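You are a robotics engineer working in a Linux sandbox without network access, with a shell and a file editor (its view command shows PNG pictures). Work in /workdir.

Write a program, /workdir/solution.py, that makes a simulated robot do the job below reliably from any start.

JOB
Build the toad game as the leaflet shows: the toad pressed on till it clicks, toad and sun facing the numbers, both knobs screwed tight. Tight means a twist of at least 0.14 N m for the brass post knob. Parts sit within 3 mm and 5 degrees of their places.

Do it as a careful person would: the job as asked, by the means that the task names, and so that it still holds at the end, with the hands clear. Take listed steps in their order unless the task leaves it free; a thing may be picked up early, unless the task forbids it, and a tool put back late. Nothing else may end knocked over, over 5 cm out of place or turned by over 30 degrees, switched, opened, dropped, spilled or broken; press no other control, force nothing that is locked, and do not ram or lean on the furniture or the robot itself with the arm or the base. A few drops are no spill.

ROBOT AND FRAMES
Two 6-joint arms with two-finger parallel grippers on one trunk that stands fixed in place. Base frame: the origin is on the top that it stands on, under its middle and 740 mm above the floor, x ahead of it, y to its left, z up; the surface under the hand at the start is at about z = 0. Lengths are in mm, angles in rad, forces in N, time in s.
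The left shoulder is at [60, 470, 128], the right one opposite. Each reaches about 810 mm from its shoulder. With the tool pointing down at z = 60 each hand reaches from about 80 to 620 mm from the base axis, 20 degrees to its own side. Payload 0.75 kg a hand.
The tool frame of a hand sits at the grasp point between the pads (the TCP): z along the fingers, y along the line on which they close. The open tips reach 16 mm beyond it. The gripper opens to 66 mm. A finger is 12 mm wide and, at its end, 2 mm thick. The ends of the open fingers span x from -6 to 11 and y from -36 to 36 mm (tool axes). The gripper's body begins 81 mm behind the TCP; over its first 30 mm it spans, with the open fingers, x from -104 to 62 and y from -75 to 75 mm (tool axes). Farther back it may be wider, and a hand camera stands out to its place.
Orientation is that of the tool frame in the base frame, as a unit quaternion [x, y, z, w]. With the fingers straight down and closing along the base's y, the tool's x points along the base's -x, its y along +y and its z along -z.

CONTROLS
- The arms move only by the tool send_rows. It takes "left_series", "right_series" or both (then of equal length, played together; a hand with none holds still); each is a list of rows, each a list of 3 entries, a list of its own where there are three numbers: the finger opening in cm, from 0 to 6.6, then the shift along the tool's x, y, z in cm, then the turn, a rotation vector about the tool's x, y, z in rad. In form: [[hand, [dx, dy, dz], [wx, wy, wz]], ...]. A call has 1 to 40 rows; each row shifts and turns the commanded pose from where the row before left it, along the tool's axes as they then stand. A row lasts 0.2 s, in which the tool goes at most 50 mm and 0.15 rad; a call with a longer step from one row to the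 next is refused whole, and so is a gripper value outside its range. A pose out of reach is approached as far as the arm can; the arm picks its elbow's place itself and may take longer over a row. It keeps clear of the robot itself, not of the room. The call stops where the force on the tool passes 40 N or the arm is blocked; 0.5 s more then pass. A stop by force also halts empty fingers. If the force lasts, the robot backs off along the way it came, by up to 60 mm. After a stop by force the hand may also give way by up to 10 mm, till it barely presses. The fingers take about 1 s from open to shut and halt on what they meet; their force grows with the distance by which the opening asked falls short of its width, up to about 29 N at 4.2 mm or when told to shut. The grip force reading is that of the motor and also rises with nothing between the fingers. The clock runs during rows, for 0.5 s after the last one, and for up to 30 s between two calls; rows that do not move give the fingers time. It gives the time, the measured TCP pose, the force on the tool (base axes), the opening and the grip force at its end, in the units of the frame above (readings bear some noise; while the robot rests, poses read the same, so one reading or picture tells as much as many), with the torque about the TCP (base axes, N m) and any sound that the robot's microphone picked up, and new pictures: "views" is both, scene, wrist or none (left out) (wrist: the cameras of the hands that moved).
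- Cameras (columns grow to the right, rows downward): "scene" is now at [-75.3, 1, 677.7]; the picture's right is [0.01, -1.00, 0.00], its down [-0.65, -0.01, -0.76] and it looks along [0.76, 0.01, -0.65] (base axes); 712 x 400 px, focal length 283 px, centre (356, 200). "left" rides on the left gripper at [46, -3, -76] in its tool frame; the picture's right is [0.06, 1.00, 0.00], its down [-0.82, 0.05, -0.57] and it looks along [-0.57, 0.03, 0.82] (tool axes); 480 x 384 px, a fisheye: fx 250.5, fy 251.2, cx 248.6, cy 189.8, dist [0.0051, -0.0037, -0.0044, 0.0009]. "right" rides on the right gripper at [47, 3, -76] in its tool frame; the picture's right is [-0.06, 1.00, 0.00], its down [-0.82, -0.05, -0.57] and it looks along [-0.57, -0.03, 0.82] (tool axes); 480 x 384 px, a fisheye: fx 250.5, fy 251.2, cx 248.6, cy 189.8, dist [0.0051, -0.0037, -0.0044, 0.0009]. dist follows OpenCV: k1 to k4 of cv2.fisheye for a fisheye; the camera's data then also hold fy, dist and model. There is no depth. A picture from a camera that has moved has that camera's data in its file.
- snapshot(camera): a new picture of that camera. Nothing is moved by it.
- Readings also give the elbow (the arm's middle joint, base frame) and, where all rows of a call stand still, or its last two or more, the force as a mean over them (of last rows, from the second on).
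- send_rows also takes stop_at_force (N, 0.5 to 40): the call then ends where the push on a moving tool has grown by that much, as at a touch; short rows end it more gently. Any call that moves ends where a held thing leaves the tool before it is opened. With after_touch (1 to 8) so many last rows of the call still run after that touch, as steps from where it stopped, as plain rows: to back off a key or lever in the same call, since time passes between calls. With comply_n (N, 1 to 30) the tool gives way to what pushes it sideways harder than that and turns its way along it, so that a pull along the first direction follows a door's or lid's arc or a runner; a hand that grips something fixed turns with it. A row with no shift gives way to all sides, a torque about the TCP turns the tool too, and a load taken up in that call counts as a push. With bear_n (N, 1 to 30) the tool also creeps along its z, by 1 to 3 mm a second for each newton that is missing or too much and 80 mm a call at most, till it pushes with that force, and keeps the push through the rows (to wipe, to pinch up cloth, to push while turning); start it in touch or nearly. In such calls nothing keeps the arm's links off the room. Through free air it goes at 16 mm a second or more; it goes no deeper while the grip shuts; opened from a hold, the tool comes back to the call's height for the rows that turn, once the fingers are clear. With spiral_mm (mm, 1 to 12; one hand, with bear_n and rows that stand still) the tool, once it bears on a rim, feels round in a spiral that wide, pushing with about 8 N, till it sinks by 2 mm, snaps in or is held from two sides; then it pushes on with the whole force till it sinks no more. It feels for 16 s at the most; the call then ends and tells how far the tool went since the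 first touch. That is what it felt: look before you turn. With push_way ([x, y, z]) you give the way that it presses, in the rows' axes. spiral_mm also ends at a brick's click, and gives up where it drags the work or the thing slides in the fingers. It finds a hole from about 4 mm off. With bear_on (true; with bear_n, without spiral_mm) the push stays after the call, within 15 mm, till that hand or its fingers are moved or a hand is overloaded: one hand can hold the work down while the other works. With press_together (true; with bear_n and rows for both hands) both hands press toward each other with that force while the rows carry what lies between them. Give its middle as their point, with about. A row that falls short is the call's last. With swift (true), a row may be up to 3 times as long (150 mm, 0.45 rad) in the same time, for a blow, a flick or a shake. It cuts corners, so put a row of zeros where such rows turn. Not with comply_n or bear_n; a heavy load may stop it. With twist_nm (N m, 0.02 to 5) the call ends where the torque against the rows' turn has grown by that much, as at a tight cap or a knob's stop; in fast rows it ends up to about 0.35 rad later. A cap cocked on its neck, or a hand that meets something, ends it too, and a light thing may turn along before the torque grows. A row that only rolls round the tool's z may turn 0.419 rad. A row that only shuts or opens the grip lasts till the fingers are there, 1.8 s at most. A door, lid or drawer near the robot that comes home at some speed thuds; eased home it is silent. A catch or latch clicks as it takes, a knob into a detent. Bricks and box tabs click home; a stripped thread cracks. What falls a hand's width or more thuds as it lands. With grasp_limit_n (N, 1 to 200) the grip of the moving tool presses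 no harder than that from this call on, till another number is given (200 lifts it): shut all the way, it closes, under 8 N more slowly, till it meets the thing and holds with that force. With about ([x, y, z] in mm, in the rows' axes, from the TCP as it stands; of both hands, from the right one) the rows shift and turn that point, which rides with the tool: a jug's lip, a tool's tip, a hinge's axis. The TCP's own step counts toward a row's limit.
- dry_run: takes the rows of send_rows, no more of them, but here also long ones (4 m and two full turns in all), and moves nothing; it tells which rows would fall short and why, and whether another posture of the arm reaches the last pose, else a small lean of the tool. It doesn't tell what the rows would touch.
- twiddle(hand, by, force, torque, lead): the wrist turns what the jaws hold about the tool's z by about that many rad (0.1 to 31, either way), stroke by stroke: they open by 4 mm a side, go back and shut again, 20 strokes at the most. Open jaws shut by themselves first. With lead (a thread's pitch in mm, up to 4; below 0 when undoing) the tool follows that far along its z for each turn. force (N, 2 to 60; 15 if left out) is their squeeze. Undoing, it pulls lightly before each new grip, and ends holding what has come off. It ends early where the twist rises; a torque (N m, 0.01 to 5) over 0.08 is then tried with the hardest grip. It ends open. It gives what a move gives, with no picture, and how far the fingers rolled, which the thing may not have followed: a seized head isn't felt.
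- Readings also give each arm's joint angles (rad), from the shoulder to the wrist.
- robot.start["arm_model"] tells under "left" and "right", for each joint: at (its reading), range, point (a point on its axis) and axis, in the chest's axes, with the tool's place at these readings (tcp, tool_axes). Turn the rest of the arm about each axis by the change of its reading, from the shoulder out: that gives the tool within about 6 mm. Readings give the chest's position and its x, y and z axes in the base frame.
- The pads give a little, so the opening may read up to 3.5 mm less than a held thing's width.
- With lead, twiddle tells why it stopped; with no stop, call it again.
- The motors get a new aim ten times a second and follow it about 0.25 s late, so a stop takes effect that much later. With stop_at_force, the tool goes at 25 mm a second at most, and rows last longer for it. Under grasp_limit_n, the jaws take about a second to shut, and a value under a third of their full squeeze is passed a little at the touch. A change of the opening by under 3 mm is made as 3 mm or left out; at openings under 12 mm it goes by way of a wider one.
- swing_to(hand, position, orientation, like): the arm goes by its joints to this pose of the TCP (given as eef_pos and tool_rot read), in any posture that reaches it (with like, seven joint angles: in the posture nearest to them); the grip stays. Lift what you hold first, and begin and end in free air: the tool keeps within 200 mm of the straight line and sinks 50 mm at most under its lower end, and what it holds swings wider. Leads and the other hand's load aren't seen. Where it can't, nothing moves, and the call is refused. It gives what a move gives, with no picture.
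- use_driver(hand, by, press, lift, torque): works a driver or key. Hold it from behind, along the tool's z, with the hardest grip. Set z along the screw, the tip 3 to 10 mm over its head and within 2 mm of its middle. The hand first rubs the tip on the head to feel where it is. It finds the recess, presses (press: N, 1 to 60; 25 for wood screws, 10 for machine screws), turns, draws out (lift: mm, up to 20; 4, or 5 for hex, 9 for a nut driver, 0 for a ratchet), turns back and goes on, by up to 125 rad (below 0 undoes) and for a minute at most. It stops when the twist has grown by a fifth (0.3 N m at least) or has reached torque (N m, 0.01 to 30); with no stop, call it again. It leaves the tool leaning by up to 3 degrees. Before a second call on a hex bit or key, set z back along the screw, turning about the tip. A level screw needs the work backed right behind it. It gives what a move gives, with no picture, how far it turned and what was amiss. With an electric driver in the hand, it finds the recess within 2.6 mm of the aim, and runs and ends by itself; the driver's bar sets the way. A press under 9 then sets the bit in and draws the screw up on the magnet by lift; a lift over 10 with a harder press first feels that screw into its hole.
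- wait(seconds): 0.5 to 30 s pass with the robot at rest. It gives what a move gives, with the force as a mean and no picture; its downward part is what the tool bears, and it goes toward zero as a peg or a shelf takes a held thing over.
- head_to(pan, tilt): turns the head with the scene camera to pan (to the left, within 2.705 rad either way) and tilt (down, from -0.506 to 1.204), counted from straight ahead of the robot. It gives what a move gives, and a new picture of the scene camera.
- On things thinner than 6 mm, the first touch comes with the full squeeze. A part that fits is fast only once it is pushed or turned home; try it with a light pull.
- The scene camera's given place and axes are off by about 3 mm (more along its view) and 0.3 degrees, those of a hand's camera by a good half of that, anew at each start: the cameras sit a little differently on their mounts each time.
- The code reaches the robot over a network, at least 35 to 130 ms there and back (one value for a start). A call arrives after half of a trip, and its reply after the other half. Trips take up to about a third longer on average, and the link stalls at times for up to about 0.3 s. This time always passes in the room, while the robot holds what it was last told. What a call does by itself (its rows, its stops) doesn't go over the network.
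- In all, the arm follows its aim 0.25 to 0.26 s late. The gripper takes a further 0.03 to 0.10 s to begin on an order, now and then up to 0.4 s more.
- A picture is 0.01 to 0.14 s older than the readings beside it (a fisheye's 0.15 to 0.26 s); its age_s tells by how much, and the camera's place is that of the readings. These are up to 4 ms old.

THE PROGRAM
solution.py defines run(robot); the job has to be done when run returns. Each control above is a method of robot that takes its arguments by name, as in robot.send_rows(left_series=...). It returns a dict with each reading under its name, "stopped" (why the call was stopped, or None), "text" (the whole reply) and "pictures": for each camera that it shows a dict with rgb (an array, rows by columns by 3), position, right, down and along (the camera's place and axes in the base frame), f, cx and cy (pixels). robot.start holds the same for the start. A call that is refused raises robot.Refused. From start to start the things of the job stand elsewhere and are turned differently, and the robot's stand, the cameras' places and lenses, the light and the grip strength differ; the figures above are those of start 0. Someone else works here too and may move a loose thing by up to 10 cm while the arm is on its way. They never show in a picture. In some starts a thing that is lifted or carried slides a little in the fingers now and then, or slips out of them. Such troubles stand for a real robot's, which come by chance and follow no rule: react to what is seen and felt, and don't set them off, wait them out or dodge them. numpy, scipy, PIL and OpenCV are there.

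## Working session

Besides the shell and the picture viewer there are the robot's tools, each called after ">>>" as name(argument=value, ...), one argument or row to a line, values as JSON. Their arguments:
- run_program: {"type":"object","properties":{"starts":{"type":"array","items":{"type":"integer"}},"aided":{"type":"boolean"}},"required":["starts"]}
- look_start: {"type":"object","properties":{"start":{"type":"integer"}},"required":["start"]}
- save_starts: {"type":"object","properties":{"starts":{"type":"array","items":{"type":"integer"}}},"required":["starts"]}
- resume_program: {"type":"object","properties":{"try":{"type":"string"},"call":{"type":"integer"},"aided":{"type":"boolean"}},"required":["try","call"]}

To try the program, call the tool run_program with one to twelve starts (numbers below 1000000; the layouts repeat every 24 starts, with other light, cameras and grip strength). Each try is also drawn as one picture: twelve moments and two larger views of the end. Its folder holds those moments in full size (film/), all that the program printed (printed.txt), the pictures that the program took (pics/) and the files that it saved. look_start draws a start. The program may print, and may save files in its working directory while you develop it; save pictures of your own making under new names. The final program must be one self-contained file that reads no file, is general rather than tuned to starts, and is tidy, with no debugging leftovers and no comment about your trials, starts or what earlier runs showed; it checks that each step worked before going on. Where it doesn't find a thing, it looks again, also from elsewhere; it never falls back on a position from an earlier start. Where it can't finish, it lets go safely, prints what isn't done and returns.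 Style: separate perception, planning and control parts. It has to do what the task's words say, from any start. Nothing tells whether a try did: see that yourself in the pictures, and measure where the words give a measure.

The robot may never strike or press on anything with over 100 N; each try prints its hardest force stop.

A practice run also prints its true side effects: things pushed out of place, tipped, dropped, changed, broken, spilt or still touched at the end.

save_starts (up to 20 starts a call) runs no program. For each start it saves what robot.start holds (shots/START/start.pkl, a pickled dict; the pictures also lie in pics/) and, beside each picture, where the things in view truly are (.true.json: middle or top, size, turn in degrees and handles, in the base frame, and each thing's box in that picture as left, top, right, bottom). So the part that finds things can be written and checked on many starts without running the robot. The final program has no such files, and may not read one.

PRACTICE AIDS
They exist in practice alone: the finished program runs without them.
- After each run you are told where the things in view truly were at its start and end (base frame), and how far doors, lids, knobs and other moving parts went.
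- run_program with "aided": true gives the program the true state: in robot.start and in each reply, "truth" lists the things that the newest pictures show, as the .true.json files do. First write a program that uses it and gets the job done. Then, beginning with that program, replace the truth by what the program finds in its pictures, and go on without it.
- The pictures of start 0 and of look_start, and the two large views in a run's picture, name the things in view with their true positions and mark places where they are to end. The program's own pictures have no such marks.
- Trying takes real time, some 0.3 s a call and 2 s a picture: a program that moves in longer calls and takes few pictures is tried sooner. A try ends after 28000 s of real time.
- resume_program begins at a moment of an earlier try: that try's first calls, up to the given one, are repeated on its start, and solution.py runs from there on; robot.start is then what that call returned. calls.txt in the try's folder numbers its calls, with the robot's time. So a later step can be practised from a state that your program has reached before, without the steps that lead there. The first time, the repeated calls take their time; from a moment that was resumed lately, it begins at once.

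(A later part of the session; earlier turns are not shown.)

```bash
cd /workdir; cat src/h_station.py
```

```text
# =============================================================================
# CONTROL: the arms and cameras
# =============================================================================
class Arm:
    """One arm: its readings, what is believed of its true pose, and what it holds.

    The true pose follows from the read joint angles, their constant errors, and a drift that holds
    near the posture in which it was last seen. Postures are true joint angles.
    """
    # In rad: for each 100 mm of the hand's lever about a joint, and the least friction.
    SAG, DRAG, FRICTION = 1e-3 * np.array([(0, 4.1, 2.0, 9.0, 4.0, 0), (0, 2.6, 2.0, 0, 0, 0), (2.6, 4.0, 3.0, 2.0, 2.2, 2.5)])
    DRIFT_MM, DRIFT_DEG, DRIFT_REACH, DRIFT_SHARED = 2.0, 0.5, 350.0, 45.0

    def __init__(self, side, start):
        self.side = side
        self.linkage = Linkage(np.add(start["chest position"], start["arm_model"][side]["point"][1]))
        self.errors = [Link(np.eye(4)) for _ in JOINT_AXES]
        self.picture, self.commanded, self.adrift = Picture(start["pictures"][side]), self.reported(start), True
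        self.nominal_mount = inv(self.commanded) @ self.picture.reported
        self.mount, self.drift = Link(self.nominal_mount), Link(np.eye(4))
        self.bias, self.ways = np.zeros(6), np.zeros(6)
        self.read, self.drift_origin, self.anchor = np.zeros(6), np.zeros(6), (np.zeros(6), np.eye(4))
        self.asked, self.load, self.tare, self._blinds = OPEN, None, np.eye(4), {}
        self.note(start)
        self.sight_fingers()

    def sight_fingers(self):
        """Finds the camera's true place on the hand from the fingers' edges in its picture."""
        fingers = Item(Shape(finger_solids(self.opening), 1.5), [])
        matches = fit([(View(self.picture, [self.mount], [fingers]), fingers)], {self.mount: (2.5, 0.2)}, (11, 8, 5.6, *COARSE_FIT))
        self.mount.set(self.mount.T if support(matches) > 0.55 else self.nominal_mount)

    def reported(self, reply):
        return pose(Rotation.from_quat(reply[self.side + "_tool_rot"]).as_matrix(), reply[self.side + "_eef_pos"])

    def note(self, reply):
        self.opening, self.force = reply[self.side + "_grip_width"], np.array(reply[self.side + "_force"])
        self.reading = self.reported(reply)
        self.twist = -self.reading[:3, 2] @ reply[self.side + "_ft_torque"]
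        self.note_pose(self.reading @ self.tare)

    def note_picture(self, picture):
        """The camera's place is given more finely than the tool's, so later readings are counted from it."""
        self.tare = inv(self.reading) @ picture.reported @ inv(self.nominal_mount)
        self.note_pose(self.reading @ self.tare)

    def note_pose(self, T):
        read = self.linkage.joints(T, limited=False)
        if joint_distance(read, self.read) < 0.15:
            return
        drift, self.read = self.drift_at(read + self.offsets), read
        if joint_distance(self.posture, self.drift_origin) > self.DRIFT_SHARED:
            self.drift, self.drift_origin = Link(drift), self.posture
        joints = [Link(length @ turn(axis, angle)) for length, axis, angle in zip(self.linkage.lengths, JOINT_AXES, self.linkage.signs * read)]
        self.chain = [*itertools.chain(*zip(joints, self.errors)), Link(shift(z=HAND)), self.drift]

    @property
    def offsets(self):
        return self.linkage.signs * [rotvec(link.T) @ axis for link, axis in zip(self.errors, JOINT_AXES)]

    @property
    def posture(self):
        return self.read + self.offsets

    @property
    def T(self):
        return chain_pose(self.chain)

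    def _kept(self, posture):
        return math.exp(-(joint_distance(posture, self.anchor[0]) / self.DRIFT_REACH) ** 2)

    def drift_at(self, posture):
        if self.drift.covariance.any():
            self.anchor = (self.posture, self.drift.T)
        return blend(np.eye(4), self.anchor[1], self._kept(posture))

    @property
    def free(self):
        doubt = math.sqrt(1 - 0.85 * self._kept(self.posture) ** 2) if not self.drift.covariance.any() else 1.0
        return {self.drift: (self.DRIFT_MM * doubt, self.DRIFT_DEG * doubt)}

    def posture_for(self, T):
        """The posture that brings the tool truly to a pose."""
        rough = self.linkage.joints(T, limited=False)
        return self.linkage.joints(T @ inv(self.drift_at(rough)), limited=False)

    def miss(self, T):
        """How far the pads are from where a pose of the tool has them; or the foot of a load, whose height counts less."""
        if self.load is None:
            return max(norm(apply(self.T, PAD) - apply(T, PAD)), 60 * gap_between(self.T, T)[1])
        marks = apply(self.load.in_hand, self.load.shape.marks)
        return np.abs((apply(self.T, marks) - apply(T, marks)) * (1, 1, 0.35)).max()

    def figure(self, without=()):
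        opening = max(self.opening, self.asked)
        if self.load is None or self.load in without:
            return Figure(self.linkage, opening)
        return Figure(self.linkage, opening, self.load.shape, self.load.in_hand)

    def items(self):
        hand = hand_shape(2 * round(self.opening / 2))
        return [Item(UPPER_ARM_SHAPE, self.chain[:4]), Item(FOREARM_SHAPE, self.chain[:6]), Item(hand, self.chain)]

    def blind(self):
        """Where the fingers stand in the picture of the hand's camera."""
        key = round(self.opening)
        if key not in self._blinds:
            fingers = Item(Shape(finger_solids(key), 8.0), [])
            depth = View(self.picture, [self.mount]).depth_map([fingers], step=2)
            self._blinds[key] = cv2.dilate(np.isfinite(depth).astype(np.uint8), np.ones((9, 9), np.uint8))
        return self._blinds[key]

    def lags(self, postures):
        """How far gravity draws each joint beyond its command, and how far friction holds it back."""
        frames = self.linkage.frames(postures)
        hand = frames[5][..., :3, 3] + 70 * frames[5][..., :3, 2]
        levers = self.linkage.signs * np.stack([np.sum(np.cross(EZ, hand - T[..., :3, 3]) * (T[..., :3, :3] @ axis), axis=-1)
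                                                for T, axis in zip(frames, JOINT_AXES)], axis=-1) / 100
        return self.SAG * levers + self.bias, np.maximum(self.DRAG * np.abs(levers), self.FRICTION)

    @property
    def slack(self):
        """The joint angles to command so that the arm stays where it is without strain."""
        return self.read - self.lags(self.read)[0]

    def commands(self, postures):
        """The poses to command so that the joints, which lag by their friction, pass through these postures."""
        lag = self.read - self.linkage.joints(self.commanded, limited=False)
        rest, self.ways, course = self.read, np.zeros(6), []
        for goal, sag, friction in zip(postures - self.offsets, *self.lags(postures)):
            moving = np.abs(goal - rest) * JOINT_WEIGHT > 0.15
            self.ways = np.where(moving, np.sign(goal - rest), self.ways)
            lag = np.where(moving, sag - self.ways * friction, lag)
            rest = np.where(moving, goal, rest)
            course.append(rest - lag)
        return self.linkage.tool(np.array(course))

    def learn(self, goal):
        """Corrects the joints' lags by how far a free move has missed its goal."""
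        self.bias = self.bias + 0.25 * np.clip(self.posture - goal, -0.012, 0.012) * np.abs(self.ways)

    def unlearn(self):
        """Keeps only so much of that correction as holds in any posture."""
        self.bias = np.clip(self.bias, -0.006, 0.006)


def eased(effort):
    """The shares of a move that are done after each row, for a move that would take so many rows at full pace."""
    count = max(1, math.floor(effort))
    while True:
        k = np.arange(count)
        speeds = np.minimum(1, np.minimum(k + 1, count - k) / 3)
        if speeds.sum() >= effort:
            return np.cumsum(speeds) / speeds.sum()
        count += 1


class Station:
    """The robot: it plays motions and takes views."""
    MM_PER_RAD, CALM_S, BLOCKED_MM = 290.0, 0.5, 4.0

    def __init__(self, robot, scene):
        self.robot, self.scene = robot, scene
        self.arms = [Arm(side, robot.start) for side in ("left", "right")]
        self.head, self.whites, self.swaying, self.sounds = Link(np.eye(4)), {}, False, ""

    def order(self, control, **arguments):
        """Calls a control of the robot and notes its readings."""
        try:
            reply = getattr(self.robot, control)(**arguments)
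        except self.robot.Refused as refusal:
            raise Trouble(f"the robot refused {control}: {refusal}") from None
        self.swaying = True
        self.sounds += "".join(line for line in reply["text"].splitlines() if line.startswith("heard"))
        for arm in self.arms:
            arm.note(reply)
        return reply

    def check_loads(self):
        """Notices when the fingers have lost what they held."""
        for arm in self.arms:
            thing = arm.load
            if thing is not None and thing.held and thing.carrier.arm is arm and arm.opening < 0.4 * thing.carrier.width:
                self.scene.forget(thing)
                arm.load = None
                raise Trouble(f"the {thing.kind} slipped out of the {arm.side} hand")

    def look(self, arm=None):
        """A view through a hand's camera, or through the scene camera."""
        camera = "scene" if arm is None else arm.side
        if self.swaying or any(other.load for other in self.arms):
            self.order("wait", seconds=self.CALM_S)
            self.swaying = False
            self.check_loads()
        picture = Picture(self.robot.snapshot(camera=camera)["pictures"][camera])
        if arm is not None:
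            arm.note_picture(picture)
        items = [thing.as_now() for thing in self.scene.things]
        items += [item for other in self.arms if other is not arm for item in other.items()]
        if arm is None:
            view = View(picture, [Link(picture.reported), Link(self.head.T)], items)
            view.free = {view.chain[1]: (1.0, 0.1)}
        else:
            view = View(picture, arm.chain + [arm.mount], items, arm.blind(), arm.free)
            if not arm.drift.covariance.any():
                self.scene.align(view, arm.drift)
        picture.white = self.whites.get(camera, picture.white)
        self.scene.balance(view)
        self.whites[camera] = picture.white
        return view

    def play(self, courses, **options):
        """Commands the arms through poses, one a row if they are near enough; returns why they stopped short, if they did."""
        def steps(arm, poses):
            return np.round([step_between(A, B) for A, B in zip([arm.commanded, *poses], poses)], 9)

        def rows_needed(step):
            return int(max(norm(step[:3]) / 49, norm(step[3:]) / (0.147 if step[:5].any() else 0.415))) + 1

        counts = np.max([[rows_needed(step) for step in steps(arm, course)] for arm, course in courses.items()], axis=0)
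        series = {arm: steps(arm, [blend(A, B, (k + 1) / count) for A, B, count in zip([arm.commanded, *course], course, counts)
                                   for k in range(count)]) for arm, course in courses.items()}
        for first in range(0, counts.sum(), 40):
            rows = {arm.side + "_series": [[arm.asked / 10, (step[:3] / 10).tolist(), step[3:].tolist()] for step in rows[first:first + 40]]
                    for arm, rows in series.items()}
            reply = self.order("send_rows", **rows, **options)
            if reply["stopped"]:
                break
        for arm, course in courses.items():
            arm.commanded, arm.adrift = (arm.reported(reply), True) if reply["stopped"] else (course[-1], arm.adrift)
        self.check_loads()
        return reply["stopped"]

    def roll(self, arm, angle, pace, **options):
        """Turns a hand about its own axis, at a pace in rad a row; returns why it stopped short, if it did."""
        angles = np.linspace(0, angle, math.ceil(abs(angle) / pace) + 1)[1:]
        return self.play({arm: arm.commanded @ turn(EZ, angles)}, **options)

    def swing(self, arm, T):
        """Commands an arm by its joints to a near pose, which it follows more exactly than a row."""
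        like = np.insert(arm.linkage.joints(T, limited=False), 2, 0)
        reply = self.order("swing_to", hand=arm.side, position=T[:3, 3].tolist(), like=like.tolist(),
                           orientation=Rotation.from_matrix(T[:3, :3]).as_quat().tolist())
        arm.commanded, arm.adrift = (arm.reported(reply), True) if reply["stopped"] else (T, False)
        return reply["stopped"]

    def creep(self, courses):
        """Like play, but one pose after the other by the joints, as far as the robot allows that."""
        for arm, course in courses.items():
            for T in course:
                try:
                    stopped = self.swing(arm, T)
                except Trouble:
                    stopped = self.play({arm: [T]})
                self.check_loads()
                if stopped:
                    return stopped
        return None

    def recentre(self, arm):
        """Makes the commanded pose known again, at one in which the arm stays without strain."""
        arm.adrift = False
        self.swing(arm, arm.linkage.tool(arm.slack))

    def follow(self, paths, pace=32.0, free=True, exact=False):
        """Moves the arms along closely spaced postures, at a pace in mm a row; returns why they stopped short."""
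        efforts = []
        for arm, path in paths.items():
            tools = arm.linkage.tool(path)
            angles = Rotation.from_matrix((inv(tools[:-1]) @ tools[1:])[:, :3, :3]).magnitude()
            efforts += [np.linalg.norm(np.diff(tools[:, :3, 3], axis=0), axis=1), angles * self.MM_PER_RAD]
        marks = np.r_[0, np.cumsum(np.max(efforts, axis=0) + 1e-6)] / pace
        times = eased(marks[-1]) * marks[-1]
        courses = {arm: arm.commands(np.array([np.interp(times, marks, joint) for joint in path.T]).T) for arm, path in paths.items()}
        stopped = self.creep(courses) if exact else self.play(courses)
        for arm, path in paths.items() if free and not stopped else ():
            arm.learn(path[-1])
        return stopped

    def line(self, arm, T):
        """Postures along which the tool goes straight from where it is to a pose."""
        distance, angle = gap_between(arm.T, T)
        start, goal = arm.linkage.tool(arm.posture), arm.linkage.tool(arm.posture_for(T))
        shares = np.linspace(0, 1, 2 + int(max(distance, angle * self.MM_PER_RAD) / 5))
        return arm.linkage.joints(np.array([blend(start, goal, share) for share in shares]), limited=False)

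    def settle(self, arm, T, tolerance, tries):
        """Brings the tool straight to a pose, and corrects till it is there; returns by how much it misses."""
        for _ in range(tries):
            if arm.miss(T) < tolerance:
                break
            if self.follow({arm: self.line(arm, T)}, pace=16.0, exact=gap_between(arm.T, T)[0] < 7):
                raise Trouble(f"the {arm.side} hand met something")
        if arm.miss(T) > self.BLOCKED_MM:
            arm.unlearn()
        return arm.miss(T)

    def relax(self, arm):
        """Takes the strain off a hand that presses on something, without moving it."""
        if arm.adrift:
            self.recentre(arm)
        else:
            self.play({arm: [arm.linkage.tool(arm.slack)]})

    def bear(self, arm, force, rows=10, **options):
        """Pushes straight down with a force."""
        self.play({arm: [arm.commanded] * rows}, bear_n=force, push_way=(-arm.T[2, :3]).tolist(), **options)
        arm.adrift = True

    def set_fingers(self, arms, opening):
        for arm in arms:
            arm.asked = opening
        self.play({arm: [arm.commanded] for arm in arms})
```

```bash
cd /workdir; sed -n '1,260p' src/i_skills.py
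```

```text
# =============================================================================
# CONTROL: skills, which join planning, motion and looking
# =============================================================================
class Skills:
    """The moves that all skills build on."""

    def __init__(self, station, planner):
        self.station, self.planner, self.scene, self.arms = station, planner, station.scene, station.arms

    def travel(self, arm, goal, make_room=True):
        """Takes an arm to a posture by a free path; the other arm is parked if it is in the way."""
        if arm.adrift:
            self.station.recentre(arm)
        path = self.planner.path(arm, goal)
        if path is None and make_room:
            self.park(self.planner.other(arm))
            path = self.planner.path(arm, goal)
        if path is None:
            raise Trouble(f"the {arm.side} arm finds no free path")
        if joint_distance(arm.posture, goal) > 150:
            arm.unlearn()
        if self.station.follow({arm: np.vstack([joint_line(a, b) for a, b in zip(path, path[1:])])}):
            raise Trouble(f"the {arm.side} arm was stopped on its way")

    def park(self, arm):
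        rest = arm.linkage.joints(shift(300, arm.linkage.shoulder[1], 240) @ turn(EY, math.pi))
        if joint_distance(rest, arm.posture) > 30:
            self.travel(arm, rest, make_room=False)

    def make_room(self, arm, poses, gap):
        """Parks the other arm if it is empty and nearer than a gap to where this one is to go."""
        other = self.planner.other(arm)
        if other.load is None and self.planner.elbow_room(arm, poses) < gap:
            self.park(other)

    def approach(self, arm, T, *later):
        """Takes a hand to a pose from which it will go straight on to later ones."""
        self.make_room(arm, later, 16)
        self.travel(arm, arm.posture_for(T))

    def glide_to(self, arm, T, pace=16.0):
        self.make_room(arm, [T], min(5, self.planner.elbow_room(arm, [arm.T]) - 1))
        if self.station.follow({arm: self.station.line(arm, T)}, pace):
            raise Trouble(f"the {arm.side} hand met something")

    def open_wide(self, arm):
        """Takes the fingers of an empty hand out of its camera's way."""
        if arm.load is None and arm.asked < OPEN and self.planner.obstacles(arm).clearance(Figure(arm.linkage, OPEN), arm.posture)[0] > 4:
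            self.station.set_fingers([arm], OPEN)

    def look_at(self, arm, thing, target, views, later=()):
        """Adds a view of a thing, from a new side of a point, to earlier ones, if the arm gets there."""
        self.open_wide(arm)
        posture = self.planner.watch_post(arm, thing, target, views, later)
        if posture is not None:
            self.travel(arm, posture, make_room=not thing.held)
            views.append(self.station.look(arm))
            self.scene.refine(views, COARSE_FIT)

    def let_go(self, arm, spot=None):
        """Opens a hand and draws it back; its load stays on a spot, or with the other hand."""
        thing, arm.load = arm.load, None
        if spot is not None:
            thing.pass_to(spot.base, LEANING)
        self.station.relax(arm)
        self.station.set_fingers([arm], min(max(arm.asked, arm.opening + 14 * (arm.asked == 0)), OPEN))
        self.glide_to(arm, arm.T @ shift(z=-BACK_OFF))

    def withdraw(self, arm):
        """Takes a hand out from among the things, after something has gone wrong."""
        if arm.load is not None:
            self.station.relax(arm)
            if self.planner.obstacles().clearance(arm.figure(), arm.posture)[0] < 8:
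                self.glide_to(arm, moved(arm.T, self.planner.rise(arm) * EZ), pace=8.0)
        elif arm.asked == 0 or self.planner.obstacles(arm).clearance(arm.figure(), arm.posture)[0] < 12:
            self.let_go(arm)


class Scout(Skills):
    """Finds the things."""
    HEAD_TILT = 0.93

    def survey(self):
        """Finds the large things, learns the robot's own errors from them, and looks for the small ones; returns all parts."""
        views = self.calibrate(self.overview())
        parts = self.scene.all("deck", *RACKS)
        for kinds in (("toad", "wheel", "knob", "knob"), ("bridge", "bridge")):
            area, things = HAUNTS[kinds[0]], [Thing(kind) for kind in kinds]
            near = [view for view in views if view.shows_well(self.scene.spots(*area, 20)).mean() > 0.2]
            for thing in self.seek(things, area, near):
                thing.put(shift(*np.mean(area, axis=1)))
            parts += things
        return parts

    def overview(self):
        """Finds the large things in a view of the scene camera; if that fails, with the arms aside and the head turned otherwise."""
        for pan, tilt in ((0.0, 0.0), (0.0, -0.08), (0.12, 0.05), (-0.12, 0.05)):
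            self.station.order("head_to", pan=pan, tilt=self.HEAD_TILT + tilt)
            view = self.station.look()
            try:
                self.scene.find_large_things(view)
                return view
            except Trouble as trouble:
                print(f"Trouble: {trouble}.")
            for arm in self.arms:
                self.travel(arm, arm.linkage.joints(shift(250, arm.linkage.shoulder[1], 340) @ turn(EY, math.pi)))
        raise Trouble("the large things were not found")

    def calibrate(self, overview):
        """Finds the errors of the joint readings and of the cameras' places from views of the large things."""
        views, cabinet = [overview], self.scene.one("cabinet")
        loose = {thing.link: FLAT for thing in self.scene.all(*FURNITURE)}
        loose[overview.chain[1]] = (4.0, 0.4)
        for arm, tray in zip(self.arms, self.scene.all("board tray") + self.scene.all("deck")):
            loose.update({link: (1e-3, 3 * axis + 1e-4) for link, axis in zip(arm.errors, JOINT_AXES)})
            loose[arm.mount] = (0.45, 0.2)
            visited = []
            for landmark in (cabinet, cabinet, cabinet, tray, tray):
                visited.append(self.planner.viewpoint(arm, [landmark], (250, 300), 48, unlike=visited, tries=12))
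                self.travel(arm, visited[-1])
                view = self.station.look(arm)
                view.free = {arm.drift: (arm.DRIFT_MM, arm.DRIFT_DEG)}
                arm.drift.set(np.eye(4))
                if self.scene.orient(view, landmark, arm.drift, 9 if len(visited) < 4 else 5) > 0.6:
                    views.append(view)
                    if landmark is cabinet:
                        self.scene.locate(cabinet, views[1:], combos(cabinet.T, turns(EZ, 180)), SETTLED, keep=2)
                    self.scene.refine(views, COARSE_FIT[2:], loose)
            if sum(arm.mount in view.chain for view in views) < 3:
                raise Trouble(f"the {arm.side} hand's camera does not show the things as expected")
        self.station.head.set(overview.chain[1].T)
        return views

    def seek(self, things, area, views=(), fallen=False, looks=4):
        """Looks over an area, from more and more places, till some things are found; returns those that are not."""
        views, missing, unseen = list(views), list(things), self.scene.spots(*area, 20)
        for _ in range(looks):
            for view in views:
                unseen = unseen[~view.shows_well(unseen)]
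            unseen = unseen if len(unseen) > 5 else self.scene.spots(*area, 20)
            arm = self.arms[int(unseen[:, 1].mean() < 0)]
            posture = self.planner.outlook(arm, unseen)
            if posture is None or not missing:
                break
            self.open_wide(arm)
            self.travel(arm, posture)
            views.append(self.station.look(arm))
            self.scene.refine(views[-1:], COARSE_FIT)
            missing = [thing for thing in missing if not self.discover(thing, area, views, fallen)]
        return missing

    def discover(self, thing, area, views, fallen):
        """Searches views for a thing; one that may lie anyhow has to show in a close view too."""
        found = self.scene.search(thing, views, self.scene.spots(*area, 5), fallen)
        if found and fallen:
            try:
                self.look_at(self.arms[int(thing.middle[1] < 0)], thing, thing.middle, views)
            finally:
                self.scene.forget(thing)
            found = self.scene.search(thing, views, self.scene.spots(*area, 5), fallen)
        return found

    def find_again(self, thing):
        """Looks for a lost thing round the place where it was last, and then all over the table."""
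        near = np.clip(thing.middle[:2, None] + (-130, 130), TABLE[:, :1], TABLE[:, 1:])
        tiles = itertools.product(*(zip(cuts, cuts[1:]) for cuts in (np.linspace(*TABLE[0], 3), np.linspace(*TABLE[1], 5))))
        areas = [near, *sorted(tiles, key=lambda tile: norm(np.mean(tile, axis=1) - thing.middle[:2]))]
        for k, area in enumerate(areas):
            if not self.seek([thing], area, [] if thing.kind in SMALL else [self.station.look()], True, 2 if k else 4):
                return
        raise Trouble(f"the {thing.kind} was not found")

    def check_table(self):
        """Makes sure that the large things stand where they are thought to, and finds those again that do not."""
        def doubtful(view):
            self.scene.refine([view], COARSE_FIT)
            return [thing for thing in self.scene.all(*FURNITURE, "leaflet") if self.scene.evidence([view], thing)[0] < 0.5]

        if doubtful(self.station.look()):
            for arm in self.arms:
                self.park(arm)
            view = self.station.look()
            for thing in doubtful(view):
                if not self.scene.find_near(thing, view) and thing.kind == "cabinet":
                    raise Trouble("the cabinet was lost from sight")


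class Hauler(Skills):
    """Slides the cabinet over the table."""

    def drag(self, track, grips):
        """Slides the cabinet along a track by two of its posts."""
        station, cabinet = self.station, self.scene.one("cabinet")
        hands = list(zip(self.arms, grips))
        station.set_fingers(self.arms, POST_OPENING)
        for arm, grip in hands:
            self.travel(arm, arm.posture_for(moved(cabinet.T @ grip, POST_RISE * EZ)))
        views = [station.look(arm) for arm in self.arms]
        self.scene.refine(views, COARSE_FIT)
        if self.scene.evidence(views, cabinet)[0] < 0.55:
            return
        for rise in (POST_RISE - 5, POST_RISE - 15, 0):
            goals = {arm: arm.posture_for(moved(cabinet.T @ grip, rise * EZ)) for arm, grip in hands}
            stopped = station.follow({arm: np.linspace(arm.posture, goal, 8) for arm, goal in goals.items()}, 12)
            if stopped or rise == 0 and any(gap_between(arm.linkage.tool(goal), arm.linkage.tool(arm.posture))[0] > 8 for arm, goal in goals.items()):
                raise Trouble("a hand met the cabinet")
        station.set_fingers(self.arms, 0)
        if all(17 < arm.opening < 30 for arm in self.arms):
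            holds = [inv(track[0]) @ arm.linkage.tool(arm.posture) for arm in self.arms]
            station.follow({arm: arm.linkage.joints(track @ hold, limited=False) for arm, hold in zip(self.arms, holds)}, 16, free=False)
            ends = [arm.linkage.tool(arm.posture) @ inv(hold) for arm, hold in zip(self.arms, holds)]
            middle = blend(*ends, 0.5)
            cabinet.put(flat(*middle[:2, 3], yaw_of(middle)))
        station.set_fingers(self.arms, POST_OPENING)
        station.follow({arm: np.linspace(arm.posture, arm.posture_for(moved(arm.T, POST_RISE * EZ)), 8) for arm in self.arms}, 16)

    def place_cabinet(self, goal):
        """Slides the cabinet to a pose, in as many pulls as that takes."""
        cabinet = self.scene.one("cabinet")
        for _ in range(7):
            distance, angle = gap_between(cabinet.T, goal)
            if distance < 9 and angle < 4 * DEG:
                return
            self.drag(*self.planner.next_pull(goal))
            view = self.station.look()
            if not self.scene.find_near(cabinet, view):
                raise Trouble("the cabinet was lost from sight")
            self.scene.refine([view], COARSE_FIT, {thing.link: FLAT for thing in self.scene.all(*FURNITURE)})
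        raise Trouble("the cabinet did not come to its place")


class Fitter(Skills):
    """Takes the parts and builds them in."""
    ASIDES = np.array([(0, 0, 0)] * 2 + [(side * x, side * y, 0) for x, y in ((0, 0.9), (0.9, 0.4), (0, 1.8), (1.8, -0.4)) for side in SIGNS])

    def check_sight(self, thing, views):
        """Fits a thing, and what is round it, to new views; it must show about where it is thought to be."""
        self.scene.refine(views, COARSE_FIT)
        if thing.held and self.scene.evidence(views, thing)[0] < 0.75:
            self.scene.find_in_hand(thing, views)
            self.scene.refine(views)
        edges, colours = self.scene.evidence(views, thing)
        return edges > 0.5 and edges + 0.5 * colours > 0.72

    def miss(self, thing, what):
        """The trouble with a thing that was not there to be taken; one that lies about counts as lost."""
        if not thing.held:
            self.scene.forget(thing)
        return Trouble(f"the {thing.kind} {what}")

    def take(self, thing, hold):
        """Closes a hand on a thing, looking at it twice on the way in."""
        arm, grasp, station, views = hold.arm, hold.grasp, self.station, []
        station.set_fingers([arm], grasp.gape)
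        self.approach(arm, thing.T @ grasp.pose @ shift(z=-BACK_OFF), thing.T @ grasp.pose)
        for back in (22, 0):
            views.append(station.look(arm))
            if not self.check_sight(thing, views) or not self.scene.evidence(views[-1:], thing)[0] > 0.4:
                raise self.miss(thing, "is not where it was")
            miss = station.settle(arm, thing.T @ grasp.pose @ shift(z=-back), tolerance=1.5 if back else 0.8, tries=1 if back else 4)
```

```bash
cd /workdir; sed -n '260,500p' src/i_skills.py; cat src/j_job.py
```

```text
            miss = station.settle(arm, thing.T @ grasp.pose @ shift(z=-back), tolerance=1.5 if back else 0.8, tries=1 if back else 4)
        if miss > station.BLOCKED_MM:
            thing.failed_grasps.append(grasp.pose)
            raise Trouble(f"the hand did not get round the {thing.kind}")
        station.set_fingers([arm], 0)
        if not 0.7 * grasp.width - 1.2 < arm.opening < grasp.width + 7:
            thing.failed_grasps.append(grasp.pose)
            station.set_fingers([arm], max(grasp.gape, min(arm.opening + 8, OPEN)))
            self.let_go(arm)
            raise self.miss(thing, "was not gripped")
        aside = (arm.T @ shift(y=apply(inv(arm.T) @ thing.T @ grasp.pose, PAD)[1]))[:3, 3] - arm.T[:3, 3]
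        thing.put(moved(thing.T, -aside))
        thing.pass_to(Grip(arm), FAST)
        thing.carrier.square_up(thing)
        arm.load = thing

    def lift(self, arm):
        """Raises a hand straight up, till what it holds is clear of everything."""
        self.glide_to(arm, moved(arm.T, self.planner.rise(arm) * EZ))
        self.check_sight(arm.load, [self.station.look(arm)])

    def lower(self, thing, T, pace=4.0):
        """Lets a held thing down slowly, to where it may touch."""
        arm = thing.carrier.arm
        thing.carrier.renew()
        if self.station.follow({arm: self.station.line(arm, T)}, pace, free=False, exact=True):
            raise Trouble(f"the {thing.kind} was stopped on its way down")

    def check_room(self, thing, spot):
        """Makes sure that the hand can still bring a thing, as it now sits in the fingers, down on a spot."""
        if not self.planner.has_room(thing.carrier.arm, spot.tool(thing, 0)):
            raise Trouble(f"the {thing.kind} sits askew in the hand")

    def rest(self, thing, ground):
        """Sets a held thing down."""
        arm = thing.carrier.arm
        self.approach(arm, ground.tool(thing, LIFT), ground.tool(thing, 0))
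        self.observe(thing, ground, LIFT, count=1)
        self.check_room(thing, ground)
        self.station.settle(arm, ground.tool(thing, 8), tolerance=1.5, tries=2)
        self.lower(thing, ground.tool(thing, -2.5))
        self.let_go(arm, ground)
        thing.put(moved(ground.T, (thing.middle - apply(ground.T, thing.shape.centre)) * (1, 1, 0)))
        self.scene.set_down(thing)

    def hand_over(self, thing, T, taker):
        giver = thing.carrier.arm
        self.travel(giver, giver.posture_for(T @ inv(thing.in_hand)))
        self.take(thing, taker)
        self.let_go(giver)

    def observe(self, thing, spot, height, count=2):
        """Views of a held thing over its place: through its own hand's camera, and through the other's from so many sides."""
        arm = thing.carrier.arm
        views = [self.station.look(arm)]
        self.check_sight(thing, views)
        later = [arm.posture_for(spot.tool(thing, 0) @ shift(z=-back)) for back in (0, BACK_OFF)]
        for _ in range(count):
            self.look_at(self.planner.other(arm), thing, apply(spot.T, height * EZ), views, later)
        if not self.check_sight(thing, views):
            raise Trouble(f"the {thing.kind} has shifted in the hand")
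        if spot.base is not None and self.scene.evidence(views, spot.base)[0] < 0.45:
            raise Trouble(f"the {spot.base.kind} is not where it was")
        return views

    def watch(self, thing, earlier=()):
        """Looks through both hands' cameras, and fits what shows to these and to earlier views; returns the views that hold."""
        views = [self.station.look(arm) for arm in self.arms]
        self.scene.refine([*earlier, *views], COARSE_FIT[1:])
        if not thing.held or self.scene.evidence(views, thing)[0] > 0.48:
            return [*earlier, *views]
        if not self.check_sight(thing, views):
            raise Trouble(f"the {thing.kind} has shifted in the hand")
        return views

    def aim(self, thing, spot, height, views, aside):
        """Brings a held thing to a height over its place, as the cameras see it; returns the views so far."""
        for _ in range(4):
            self.check_room(thing, spot)
            self.station.settle(thing.carrier.arm, spot.tool(thing, height, aside), tolerance=0.55, tries=6)
            views = self.watch(thing, views)
            if np.abs(spot.misses(thing)[:, :2] - aside[:2]).max() < 0.9:
                break
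        return views

    def pass_lip(self, thing, spot, lip, views):
        """Lowers a held thing past a height at which it may catch; where it does, it is raised and aimed anew."""
        arm = thing.carrier.arm
        for aside in self.ASIDES:
            views = self.aim(thing, spot, lip + 3, views, aside)
            self.lower(thing, spot.tool(thing, lip - 7, aside))
            views = self.watch(thing)
            if spot.misses(thing)[:, 2].max() < lip - 3.5:
                return views
            self.glide_to(arm, spot.tool(thing, lip + 6), pace=8.0)
        raise Trouble(f"the {thing.kind} does not go in")

    def insert(self, thing, spot, lips):
        """Brings a held thing into its place, past the heights at which it may catch."""
        arm = thing.carrier.arm
        self.approach(arm, spot.tool(thing, lips[0] + 15), spot.tool(thing, 0))
        self.station.settle(arm, spot.tool(thing, lips[0] + 15), tolerance=1.5, tries=3)
        views = self.observe(thing, spot, lips[0] + 5)
        for lip in lips:
            views = self.pass_lip(thing, spot, lip, views)
        self.lower(thing, spot.tool(thing, 3.0 if thing.kind == "knob" else -2.5), pace=6.0)

    def check_seat(self, thing, spot):
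        """Looks whether a part that was let go sits in its place; it is then taken as built in."""
        views = self.watch(thing)
        self.scene.locate(thing, views, np.array([thing.T, spot.T]), LEANING, keep=2)
        if not self.check_sight(thing, views):
            raise self.miss(thing, "is not where it was let go")
        if not spot.seats(thing):
            raise Trouble(f"the {thing.kind} does not sit in its place")
        thing.pin(Spot(spot.base, thing.T) if thing.kind == "wheel" else spot)

    def fetch(self, thing, step, place, bearer=None):
        """Gets a part, by whatever legs that takes, into a hand that can put it into a place, or into a bearer's; returns the spot."""
        base, last_way = self.scene.one(step.base), None
        for _ in range(12):
            route = Router(self.planner, thing, base.T @ place, step.lips[0]).route(last_way)
            if not thing.held:
                self.take(thing, route.hold)
                self.lift(route.hold.arm)
                continue
            if route.way == "fit" or route.way == "rest" and route.hold.arm is bearer:
                return Spot(base, route.target)
            if route.way == "rest":
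                self.rest(thing, Spot(self.scene.ground(route.target[None, :3, 3])[1][0], route.target))
            else:
                self.hand_over(thing, route.target, route.taker)
            last_way = route.way
        raise Trouble(f"the {thing.kind} did not get into a hand that can fit it")


class Fastener(Skills):
    """Presses the toad on and screws the knobs down."""
    KNOB_GAPE, KNOB_GRIP_Z, THREAD_Z, TIGHT_NM = 38.0, 20.5, 6.0, 0.21

    def clicked(self):
        return any(word in self.station.sounds for word in ("snap", "click"))

    def press_toad(self, toad):
        """Presses on the toad's back with the fingertips till it clicks."""
        station = self.station
        arm, tool = self.planner.press_post(toad)
        station.set_fingers([arm], 24)
        self.approach(arm, toad.T @ shift(z=30) @ tool, toad.T @ tool)
        self.scene.refine([station.look(arm)], COARSE_FIT)
        station.settle(arm, toad.T @ tool, tolerance=1.0, tries=4)
        station.bear(arm, 30)
        for depth in (26, 34, 42):
            if not self.clicked():
                station.relax(arm)
                station.follow({arm: station.line(arm, moved(arm.T, -depth * EZ))}, 3.0, free=False)
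        station.relax(arm)
        station.set_fingers([arm], 40)
        self.glide_to(arm, moved(arm.T, 35 * EZ))
        if not self.clicked():
            raise Trouble("the toad did not click")

    @staticmethod
    def thread(knob, spot, height):
        """Takes a knob as standing on its stud, at a height."""
        knob.pass_to(spot.base, THREADED)
        knob.put(spot.T @ shift(z=height))

    def start_knob(self, knob, spot):
        """Gives a knob, which is held on its stud, a first turn about the stud, and opens the hand."""
        arm = knob.carrier.arm
        angles = np.linspace(0, min(self.planner.roll_room(arm, knob, self.KNOB_GAPE)[1], 1.6), 12)
        axis = inv(arm.T) @ spot.T
        self.station.play({arm: arm.commanded @ axis @ turn(EZ, -angles[1:]) @ inv(axis)}, twist_nm=0.12)
        arm.load = None
        self.thread(knob, spot, self.THREAD_Z)
        self.station.relax(arm)
        self.station.set_fingers([arm], self.KNOB_GAPE)

    def tighten(self, arm):
        """Turns on in small steps; returns whether the twist rose to that of a tight knob, and stayed there."""
        self.station.relax(arm)
        readings = 0
        for _ in range(10):
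            self.station.roll(arm, 0.03, 0.03)
            readings = readings + 1 if arm.twist > self.TIGHT_NM else 0
            if readings == 2:
                return True
        return False

    def stroke(self, arm, knob, spot, gently):
        """Turns the open hand back, grips a knob anew and turns it on; returns whether it became tight."""
        station = self.station
        station.roll(arm, -self.planner.roll_room(arm, knob, self.KNOB_GAPE)[0], 0.41)
        views = [station.look(arm)]
        self.scene.refine(views, COARSE_FIT)
        if self.scene.evidence(views, knob)[0] < 0.4:
            self.scene.forget(knob)
            raise Trouble("the knob is not on its stud")
        height, down = spot.misses(knob)[0, 2], turn(EY, math.pi)
        station.settle(arm, knob.T @ flat(0, 0, yaw_of(inv(knob.T) @ arm.T @ down), self.KNOB_GRIP_Z) @ down, tolerance=1.2, tries=2)
        station.set_fingers([arm], 0)
        if not 20 < arm.opening < 30:
            raise Trouble("the knob was not gripped")
        station.relax(arm)
        if height > self.THREAD_Z - 0.5:
            station.play({arm: [arm.commanded @ shift(z=3)]})
        room = self.planner.roll_room(arm, knob, self.KNOB_GAPE)[1] - 0.3
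        stopped = station.roll(arm, *((0.4, 0.04) if gently else (room, 0.3 if height > 3 else 0.15)), twist_nm=0.12)
        tight = bool(stopped) and self.tighten(arm)
        station.relax(arm)
        station.set_fingers([arm], self.KNOB_GAPE)
        return tight and height < 2.8

    def screw(self, knob, spot):
        """Screws a knob that stands on its stud down, till it has proved tight in two grips running."""
        arm = self.arms[int(spot.T[1, 3] < self.scene.one("cabinet").T[1, 3])]
        self.park(self.planner.other(arm))
        if norm(apply(inv(knob.T), arm.T[:3, 3]) - self.KNOB_GRIP_Z * EZ) > 15:
            tools = combos(knob.T, shift(z=self.KNOB_GRIP_Z + BACK_OFF), turns(EZ, 30), turn(EY, math.pi))
            tool = tools[np.nanargmin(np.abs(arm.linkage.joints(tools)[:, 5]))]
            self.station.set_fingers([arm], self.KNOB_GAPE)
            self.travel(arm, arm.posture_for(tool))
            self.scene.refine([self.station.look(arm)], COARSE_FIT)
            self.glide_to(arm, tool @ shift(z=BACK_OFF - 6))
        tight = False
        for _ in range(14):
            was_tight, tight = tight, self.stroke(arm, knob, spot, gently=tight)
            if was_tight and tight:
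                knob.pin(spot)
                return self.let_go(arm)
        raise Trouble("the knob did not become tight")
# =============================================================================
# THE JOB
# =============================================================================
class Job:
    """The leaflet's steps in their order, each tried again when something goes wrong."""
    ATTEMPTS = 8

    def __init__(self, station, planner):
        self.scene, self.station, self.planner = station.scene, station, planner
        self.scout, self.hauler, self.fitter, self.fastener = (skills(station, planner) for skills in (Scout, Hauler, Fitter, Fastener))
        self.parts, self.site, self.unfastened = [], None, None
        self.open_places = {step.kind: list(step.places) for step in STEPS}

    def persist(self, action, *arguments):
        """Tries an action till it works; after each trouble the hands are taken clear first."""
        for attempt in range(self.ATTEMPTS):
            try:
                for arm in sorted(self.station.arms, key=lambda arm: arm.load is not None) if attempt else ():
                    self.fitter.withdraw(arm)
                return action(*arguments)
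            except Trouble as trouble:
                print(f"Trouble: {trouble}.")
        raise Trouble("there were too many troubles with one step")

    def survey(self):
        self.parts = self.scout.survey()
        self.site = self.planner.work_site()

    def set_cabinet(self):
        self.scout.check_table()
        self.hauler.place_cabinet(self.site)

    def choose(self, step):
        """The part and the place of a step that are easiest to bring together now."""
        def cost(pair):
            spot = Spot(base, base.T @ pair[1])
            return 0.0 if spot.seats(pair[0]) else Router(self.planner, pair[0], spot.T, step.lips[0]).cost()

        loose = [part for part in self.parts if part.kind == step.kind and not part.link.pinned]
        for part in loose:
            if part not in self.scene.things:
                self.scout.find_again(part)
        base = self.scene.one(step.base)
        pairs = list(itertools.product([part for part in loose if part.held] or loose, self.open_places[step.kind]))
        return min(pairs, key=cost) if len(pairs) > 1 else pairs[0]

    def put_in(self, step):
        """Puts one more part of a step into its place, unless it has dropped in there, and lets go of it."""
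        distance, angle = gap_between(self.scene.one("cabinet").T, self.site)
        if (distance > 25 or angle > 10 * DEG) and self.open_places["sun board"] and not any(arm.load for arm in self.station.arms):
            self.hauler.place_cabinet(self.site)
        part, place = self.choose(step)
        base, self.station.sounds = self.scene.one(step.base), ""
        spot = Spot(base, base.T @ place)
        if part.held or not spot.seats(part):
            spot = self.fitter.fetch(part, step, place)
            self.fitter.insert(part, spot, step.lips)
            if step.kind == "knob":
                self.fastener.start_knob(part, spot)
            else:
                self.fitter.let_go(part.carrier.arm, spot)
        if step.kind == "knob":
            self.fastener.thread(part, spot, spot.misses(part)[0, 2])
        else:
            self.fitter.check_seat(part, spot)
        self.unfastened = part, spot, place

    def build_in(self, step):
        """Builds in one more part of a step; a part that is in its place already only has to be made fast."""
        self.scout.check_table()
        if self.unfastened is None or self.unfastened[0] not in self.scene.things:
            self.unfastened = None
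            self.put_in(step)
        part, spot, place = self.unfastened
        if step.kind == "toad":
            self.fastener.press_toad(part)
        elif step.kind == "knob":
            self.fastener.screw(part, spot)
        self.open_places[step.kind] = [other for other in self.open_places[step.kind] if other is not place]
        self.unfastened = None

    def ferry(self, knob):
        """Takes a knob over the bare deck to the left arm's side, for later the boards stand in the way."""
        self.scout.check_table()
        if knob not in self.scene.things:
            self.scout.find_again(knob)
        self.fitter.fetch(knob, STEPS[-1], STEPS[-1].places[0], bearer=self.station.arms[0])
        self.fitter.rest(knob, self.planner.free_spot(knob.carrier.arm))

    def take_step(self, step):
        if step.kind == "toad":
            knobs, shoulder = [part for part in self.parts if part.kind == "knob"], self.station.arms[1].linkage.shoulder
            self.persist(self.ferry, max(knobs, key=lambda knob: norm(knob.middle - shoulder)))
        while self.open_places[step.kind]:
            self.persist(self.build_in, step)

    def build(self):
        self.persist(self.survey)
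        self.persist(self.set_cabinet)
        for step in STEPS:
            self.take_step(step)

    def clear_hands(self):
        """Sets down what is held, and takes both arms aside."""
        for arm in self.station.arms:
            self.fitter.withdraw(arm)
            if arm.load is not None:
                self.fitter.rest(arm.load, self.planner.free_spot(arm))
        for arm in self.station.arms:
            self.fitter.park(arm)


def run(robot):
    station = Station(robot, Scene())
    job = Job(station, Planner(station.scene, station.arms))
    for action in (job.build, functools.partial(job.persist, job.clear_hands)):
        try:
            action()
        except Trouble as trouble:
            print(f"Stopped: {trouble}.")
    undone = [f"{len(places)} x {kind}" for kind, places in job.open_places.items() if places]
    print("Not done: " + ", ".join(undone) + "." if undone else "The toad game is built.")
```

```bash
cd /workdir; sed -n '1,60p' src/e_kinematics.py; echo ------; cat tools/x_full.py tools/x_r.py tools/rp.py tools/mc.py tools/lg.sh
```

```text
# =============================================================================
# PLANNING: kinematics, clearance and paths
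# =============================================================================
def balls_along(start, end, radius):
    count = math.ceil(norm(np.subtract(end, start)) / (1.1 * radius)) + 1
    return [(*centre, radius) for centre in np.linspace(start, end, count)]


UPPER_BALLS = np.array(balls_along((0, 0, 70), (0, 0, 260), 25) + balls_along((10, 0, 295), UPPER_ARM, 38))
FOREARM_BALLS = np.array(balls_along((0, 0, 30), (0, 0, 60), 38) + balls_along((0, 0, 90), (0, 0, 180), 25)
                         + balls_along((0, 0, 210), (0, 0, 300), 38))
BODY_BALLS = np.array(balls_along((0, 0, -170), (0, 0, -130), 38) + balls_along((3, -52, -97), (3, 52, -97), 29)
                      + [(-78, 0, -126, 34), (-48, 0, -126, 22), (50, 0, -79, 17), (32, 0, -82, 13)])
FINGER_BALLS = np.array([(x, 0.1 * (14 - z) + radius, z, radius) for z, xs, radius in (
    (14, (-2.5, 1.2, 4.8, 8.5), 1.8), (10, (-3.5, 0.7, 4.8, 9), 2.0), (5, (-3.5, 0.7, 4.8, 9), 2.5), (-1, (-4.5, 2.2, 9), 3.4),
    (-8, (-5.5, 2, 9.5), 4.4), (-16, (-7.5, 1.2, 10), 5.6), (-26, (-9.5, 0.5, 10.5), 7.0), (-38, (-12, 0, 12), 8.7),
    (-52, (-15, 1, 17), 10.5), (-68, (-9, 9), 11.5)) for x in xs])


def finger_balls(opening):
    return np.vstack([(FINGER_BALLS + (0, opening / 2, 0, 0)) * (1, side, 1, 1) for side in SIGNS])


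@functools.cache
def shape_balls(shape):
    """Points of a shape's skin and edges, far enough apart to be few."""
    points = np.vstack([shape.corners, shape.point, shape.skin])
    _, first = np.unique(np.round(points / max(7.0, shape.radius / 7)), axis=0, return_index=True)
    return np.c_[points[first], np.zeros(len(first))]


class Figure:
    """An arm as balls: links and body with a safety margin, fingers at an opening, and what they hold."""
    LINK_MARGIN, BODY_MARGIN = 8.0, 3.0

    def __init__(self, linkage, opening, load=None, grip=None):
        self.linkage = linkage
        hand = [BODY_BALLS + (0, 0, 0, self.BODY_MARGIN), finger_balls(opening)]
        if load is not None:
            balls = shape_balls(load)
            hand.append(np.c_[apply(grip, balls[:, :3]), balls[:, 3]])
        margin = (0, 0, 0, self.LINK_MARGIN)
        self.groups = {1: UPPER_BALLS + margin, 2: FOREARM_BALLS + margin, 6: np.vstack(hand)}
        self.radii = np.concatenate([balls[:, 3] for balls in self.groups.values()])

    def centres(self, q):
        frames = self.linkage.frames(q)
        return np.concatenate([apply(frames[k], balls[:, :3]) for k, balls in self.groups.items()], axis=-2)


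class Obstacles:
    """The table, shapes at poses as their boxes, and balls."""
    FAR = 40.0

    def __init__(self, placed, balls=None):
        self.groups = [(inv(T), shape, inv(shape.box_poses)) for shape, T in placed]
        self.balls = balls

    def gaps(self, centres, radii, table=0.0):
        """The free space round each ball, told up to FAR; the table is taken to be at a height."""
------
verbose(); Job.ATTEMPTS=4
@guarded
def run(robot): finish(fresh(robot))
verbose(); Job.ATTEMPTS=4
def _ord(r,s,control,**k):
    for a in s.arms:
        if a.load is not None and CUR.get('trace'): log('   ',control,np.round(a.T[:3,3],2),np.round(a.read*1e3,1))
wrap_method(Station,'order',_ord)
wrap_method(Station,'look',lambda r,s,arm=None:arm is not None and arm.load is not None and CUR.get('trace') and log('    pic',np.round(arm.T[:3,3],2),np.round(arm.read*1e3,1)))
wrap_method(Fitter,'insert',before=lambda *a:CUR.update(trace=1),after=lambda *a:CUR.update(trace=0))
wrap_method(Fitter,'watch',lambda r,s,th,*a:th.held and log('    fit',np.round(th.carrier.arm.T[:3,3],2),'grip',S(step_between(shift(*PAD),th.carrier.link.T)),'cab',P(s.scene.one('cabinet').T)))
@guarded
def run(robot): finish(resume(robot,'037_start97/c774'),True)
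# offline replay from a checkpoint with the recorded pictures
exec(open('/workdir/tools/mv.py').read())
import re
class End(BaseException): pass
class Replay:
    class Refused(Exception): pass
    def __init__(s,run,first,last,J):
        s.d='/workdir/runs/'+run; s.J=J; s.n=first; s.last=last
        s.pics=sorted((int(m[1]),m[2]) for f in os.listdir(s.d+'/pics') for m in [re.match(r'(\d+)_(\w+)\.json',f)] if m)
        calls={int(l.split()[0]):l.split()[3] for l in open(s.d+'/calls.txt') if l[0].isdigit()}
        cs=[c for c in sorted(calls) if calls[c] in('snapshot','head_to')]; ps=[p for p in s.pics if p[0]>0]; assert len(cs)==len(ps),(len(cs),len(ps))
        s.file={c:p[0] for c,p in zip(cs,ps)}; s.pics=[(c,p[1]) for c,p in zip(cs,ps) if calls[c]=='snapshot']
        s.grips=[(int(m[1]),eval(m[2])) for l in open(s.d+'/log.txt') for m in [re.match(r'\[(\d+) .*fingers 0 (\[.*\])',l)] if m]
        s.state={a.side:dict(T=a.reading@a.tare,w=a.opening) for a in J.station.arms}; s.start=dict(t=0)
    def data(s,n,c):
        n=s.file[n]
        d=json.load(open('%s/pics/%03d_%s.json'%(s.d,n,c))); d['rgb']=cv2.imread('%s/pics/%03d_%s.png'%(s.d,n,c))[:,:,::-1].copy(); return d
    def place(s,side,n):
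        a=s.J.station.arms[side=='right']; d=json.load(open('%s/pics/%03d_%s.json'%(s.d,s.file[n],side)))
        s.state[side]['T']=pose(Rotation.from_matrix(np.c_[d['right'],d['down'],d['along']]).as_matrix(),d['position'])@inv(a.nominal_mount)
    def reply(s):
        r=dict(stopped=None,text='',t=0)
        for k,v in s.state.items(): r.update({k+'_eef_pos':v['T'][:3,3],k+'_tool_rot':Rotation.from_matrix(v['T'][:3,:3]).as_quat(),k+'_grip_width':v['w'],k+'_force':[0,0,0],k+'_ft_torque':[0,0,0]})
        return r
    def ahead(s,side):
        nx=[p for p in s.pics if p[0]>s.n and p[1]==side]
        if nx: s.place(side,nx[0][0])
    def free(s,side,T):
        a=s.J.station.arms[side=='right']; s.state[side]['T']=T
    def snapshot(s,camera):
        nx=[p for p in s.pics if p[0]>s.n]
        if not nx or nx[0][0]>s.last: raise End
        if nx[0][1]!=camera: log('!! wanted',camera,'recorded',nx[0])
        n=next(p[0] for p in nx if p[1]==camera); s.n=n; DEV['calls']=n-1
        if camera!='scene':
            s.place(camera,n)
            if camera=='left' and [p for p in s.pics if n<p[0]<=n+2 and p[1]=='right']: s.place('right',next(p[0] for p in s.pics if p[0]>n))
            for a in s.J.station.arms: a.tare=np.eye(4); a.note(s.reply())
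        r=s.reply(); r['pictures']={camera:s.data(n,camera)}; DEV['calls']=n; return r
    def wait(s,seconds): return s.reply()
    def head_to(s,**k): return s.reply()
    def swing_to(s,**k): return s.reply()
    def send_rows(s,**k):
        for side in ('left','right'):
            if side+'_series' in k:
                w=k[side+'_series'][-1][0]*10
                if w: s.state[side]['w']=w
                elif s.state[side].get('asked',1)!=0 and s.J.station.arms[side=='right'].load is None:
                    s.state[side]['w']=next(g[1][0] for g in s.grips if g[0]>s.n)
                s.state[side]['asked']=w
        return s.reply()
def replay(run,first,last):
    J=load('/workdir/runs/%s/c%d'%(run,first)); R=J.station.robot=Replay(run,first,last,J); DEV['J']=J; DEV['log']=sys.stdout; DEV['calls']=first
    def follow(st,paths,*a,**k):
        for arm,path in paths.items(): R.state[arm.side]['T']=arm.commanded=arm.linkage.tool(path[-1]-arm.offsets)
        for arm in st.arms: arm.tare=np.eye(4); arm.note(R.reply())
    Station.follow=follow
    G['flush']=lambda n=0:None; G['mark']=lambda J:None
    return J
def go(J,kind):
    try: J.persist(J.build_in,next(s for s in STEPS if s.kind==kind))
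    except End: pass
# Monte Carlo: a small thing is moved by up to 10 cm; is there still a way?
src=open('/workdir/tools/sim.py').read().split("if __name__")[0]; exec(src)
def staged(n,kind):
    J,R=world(n); sc=J.scene; sc.one('cabinet').put(J.site)
    for st in STEPS:
        if st.kind==kind: break
        for t,p in zip(sc.all(st.kind),st.places):
            b=sc.one(st.base); t.pin(Spot(b,b.T@p))
    return J,st
def gap_to_others(J,th):
    ob=J.planner.obstacles(without=[th]); p=apply(th.T,th.shape.skin); p=p[p[:,2]>th.T[2,3]+1.5]
    return min(t.shape.depth(apply(inv(t.T),p)).min() for t in J.scene.things if t is not th)
def jiggle(J,th,rng,mingap=1.0):
    T0=th.T
    for _ in range(200):
        a=rng.uniform(0,2*math.pi); d=rng.uniform(30,100); p=T0[:2,3]+d*np.array([math.cos(a),math.sin(a)])
        z=J.scene.ground(np.array([[*p,0]]))[0][0]
        th.put(flat(*p,yaw_of(T0)+rng.normal()*8*DEG,z))
        if z<10 and abs(p[1])<590 and p[0]<745 and gap_to_others(J,th)>mingap: return True
    th.put(T0); return False
if __name__=='__main__':
    rng=np.random.default_rng(int(sys.argv[1])); N=int(sys.argv[2]); bad=[]
    for kind in sys.argv[3:]:
        c=collections.Counter()
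        for i in range(N):
            n=int(rng.integers(24)); J,st=staged(n,kind); ths=J.scene.all(kind)
            if not ths: continue
            th=ths[rng.integers(len(ths))]
            if not jiggle(J,th,rng): continue
            r=Router(J.planner,th,J.scene.one(st.base).T@st.places[-1],st.lips[0]); s=(r.holds(th.T,LIFT)[0]+r.takes).min()
            c['n']+=1; c['inf']+=s==np.inf; c['>10']+=10<s<np.inf
            if s==np.inf:
                p=apply(th.T,th.shape.skin); p=p[p[:,2]>th.T[2,3]+1.5]
                near=sorted((round(t.shape.depth(apply(inv(t.T),p)).min(),1).item(),t.kind) for t in J.scene.things if t is not th)[:2]
                free=(Router.holds(r,th.T,LIFT,False)[0]).min()<np.inf
                builtins.print('  ',kind,n,P(th.T),near,'' if free else 'OUT OF REACH',flush=True)
        builtins.print(kind,dict(c),flush=True)
#!/bin/bash
# usage: lg.sh RUN from to
cut -c1-${4:-210} /workdir/runs/$1/log.txt | grep -v "CHECKP" | awk -F'[][ ]' -v a=$2 -v b=$3 '($2>=a && $2<=b)'
```

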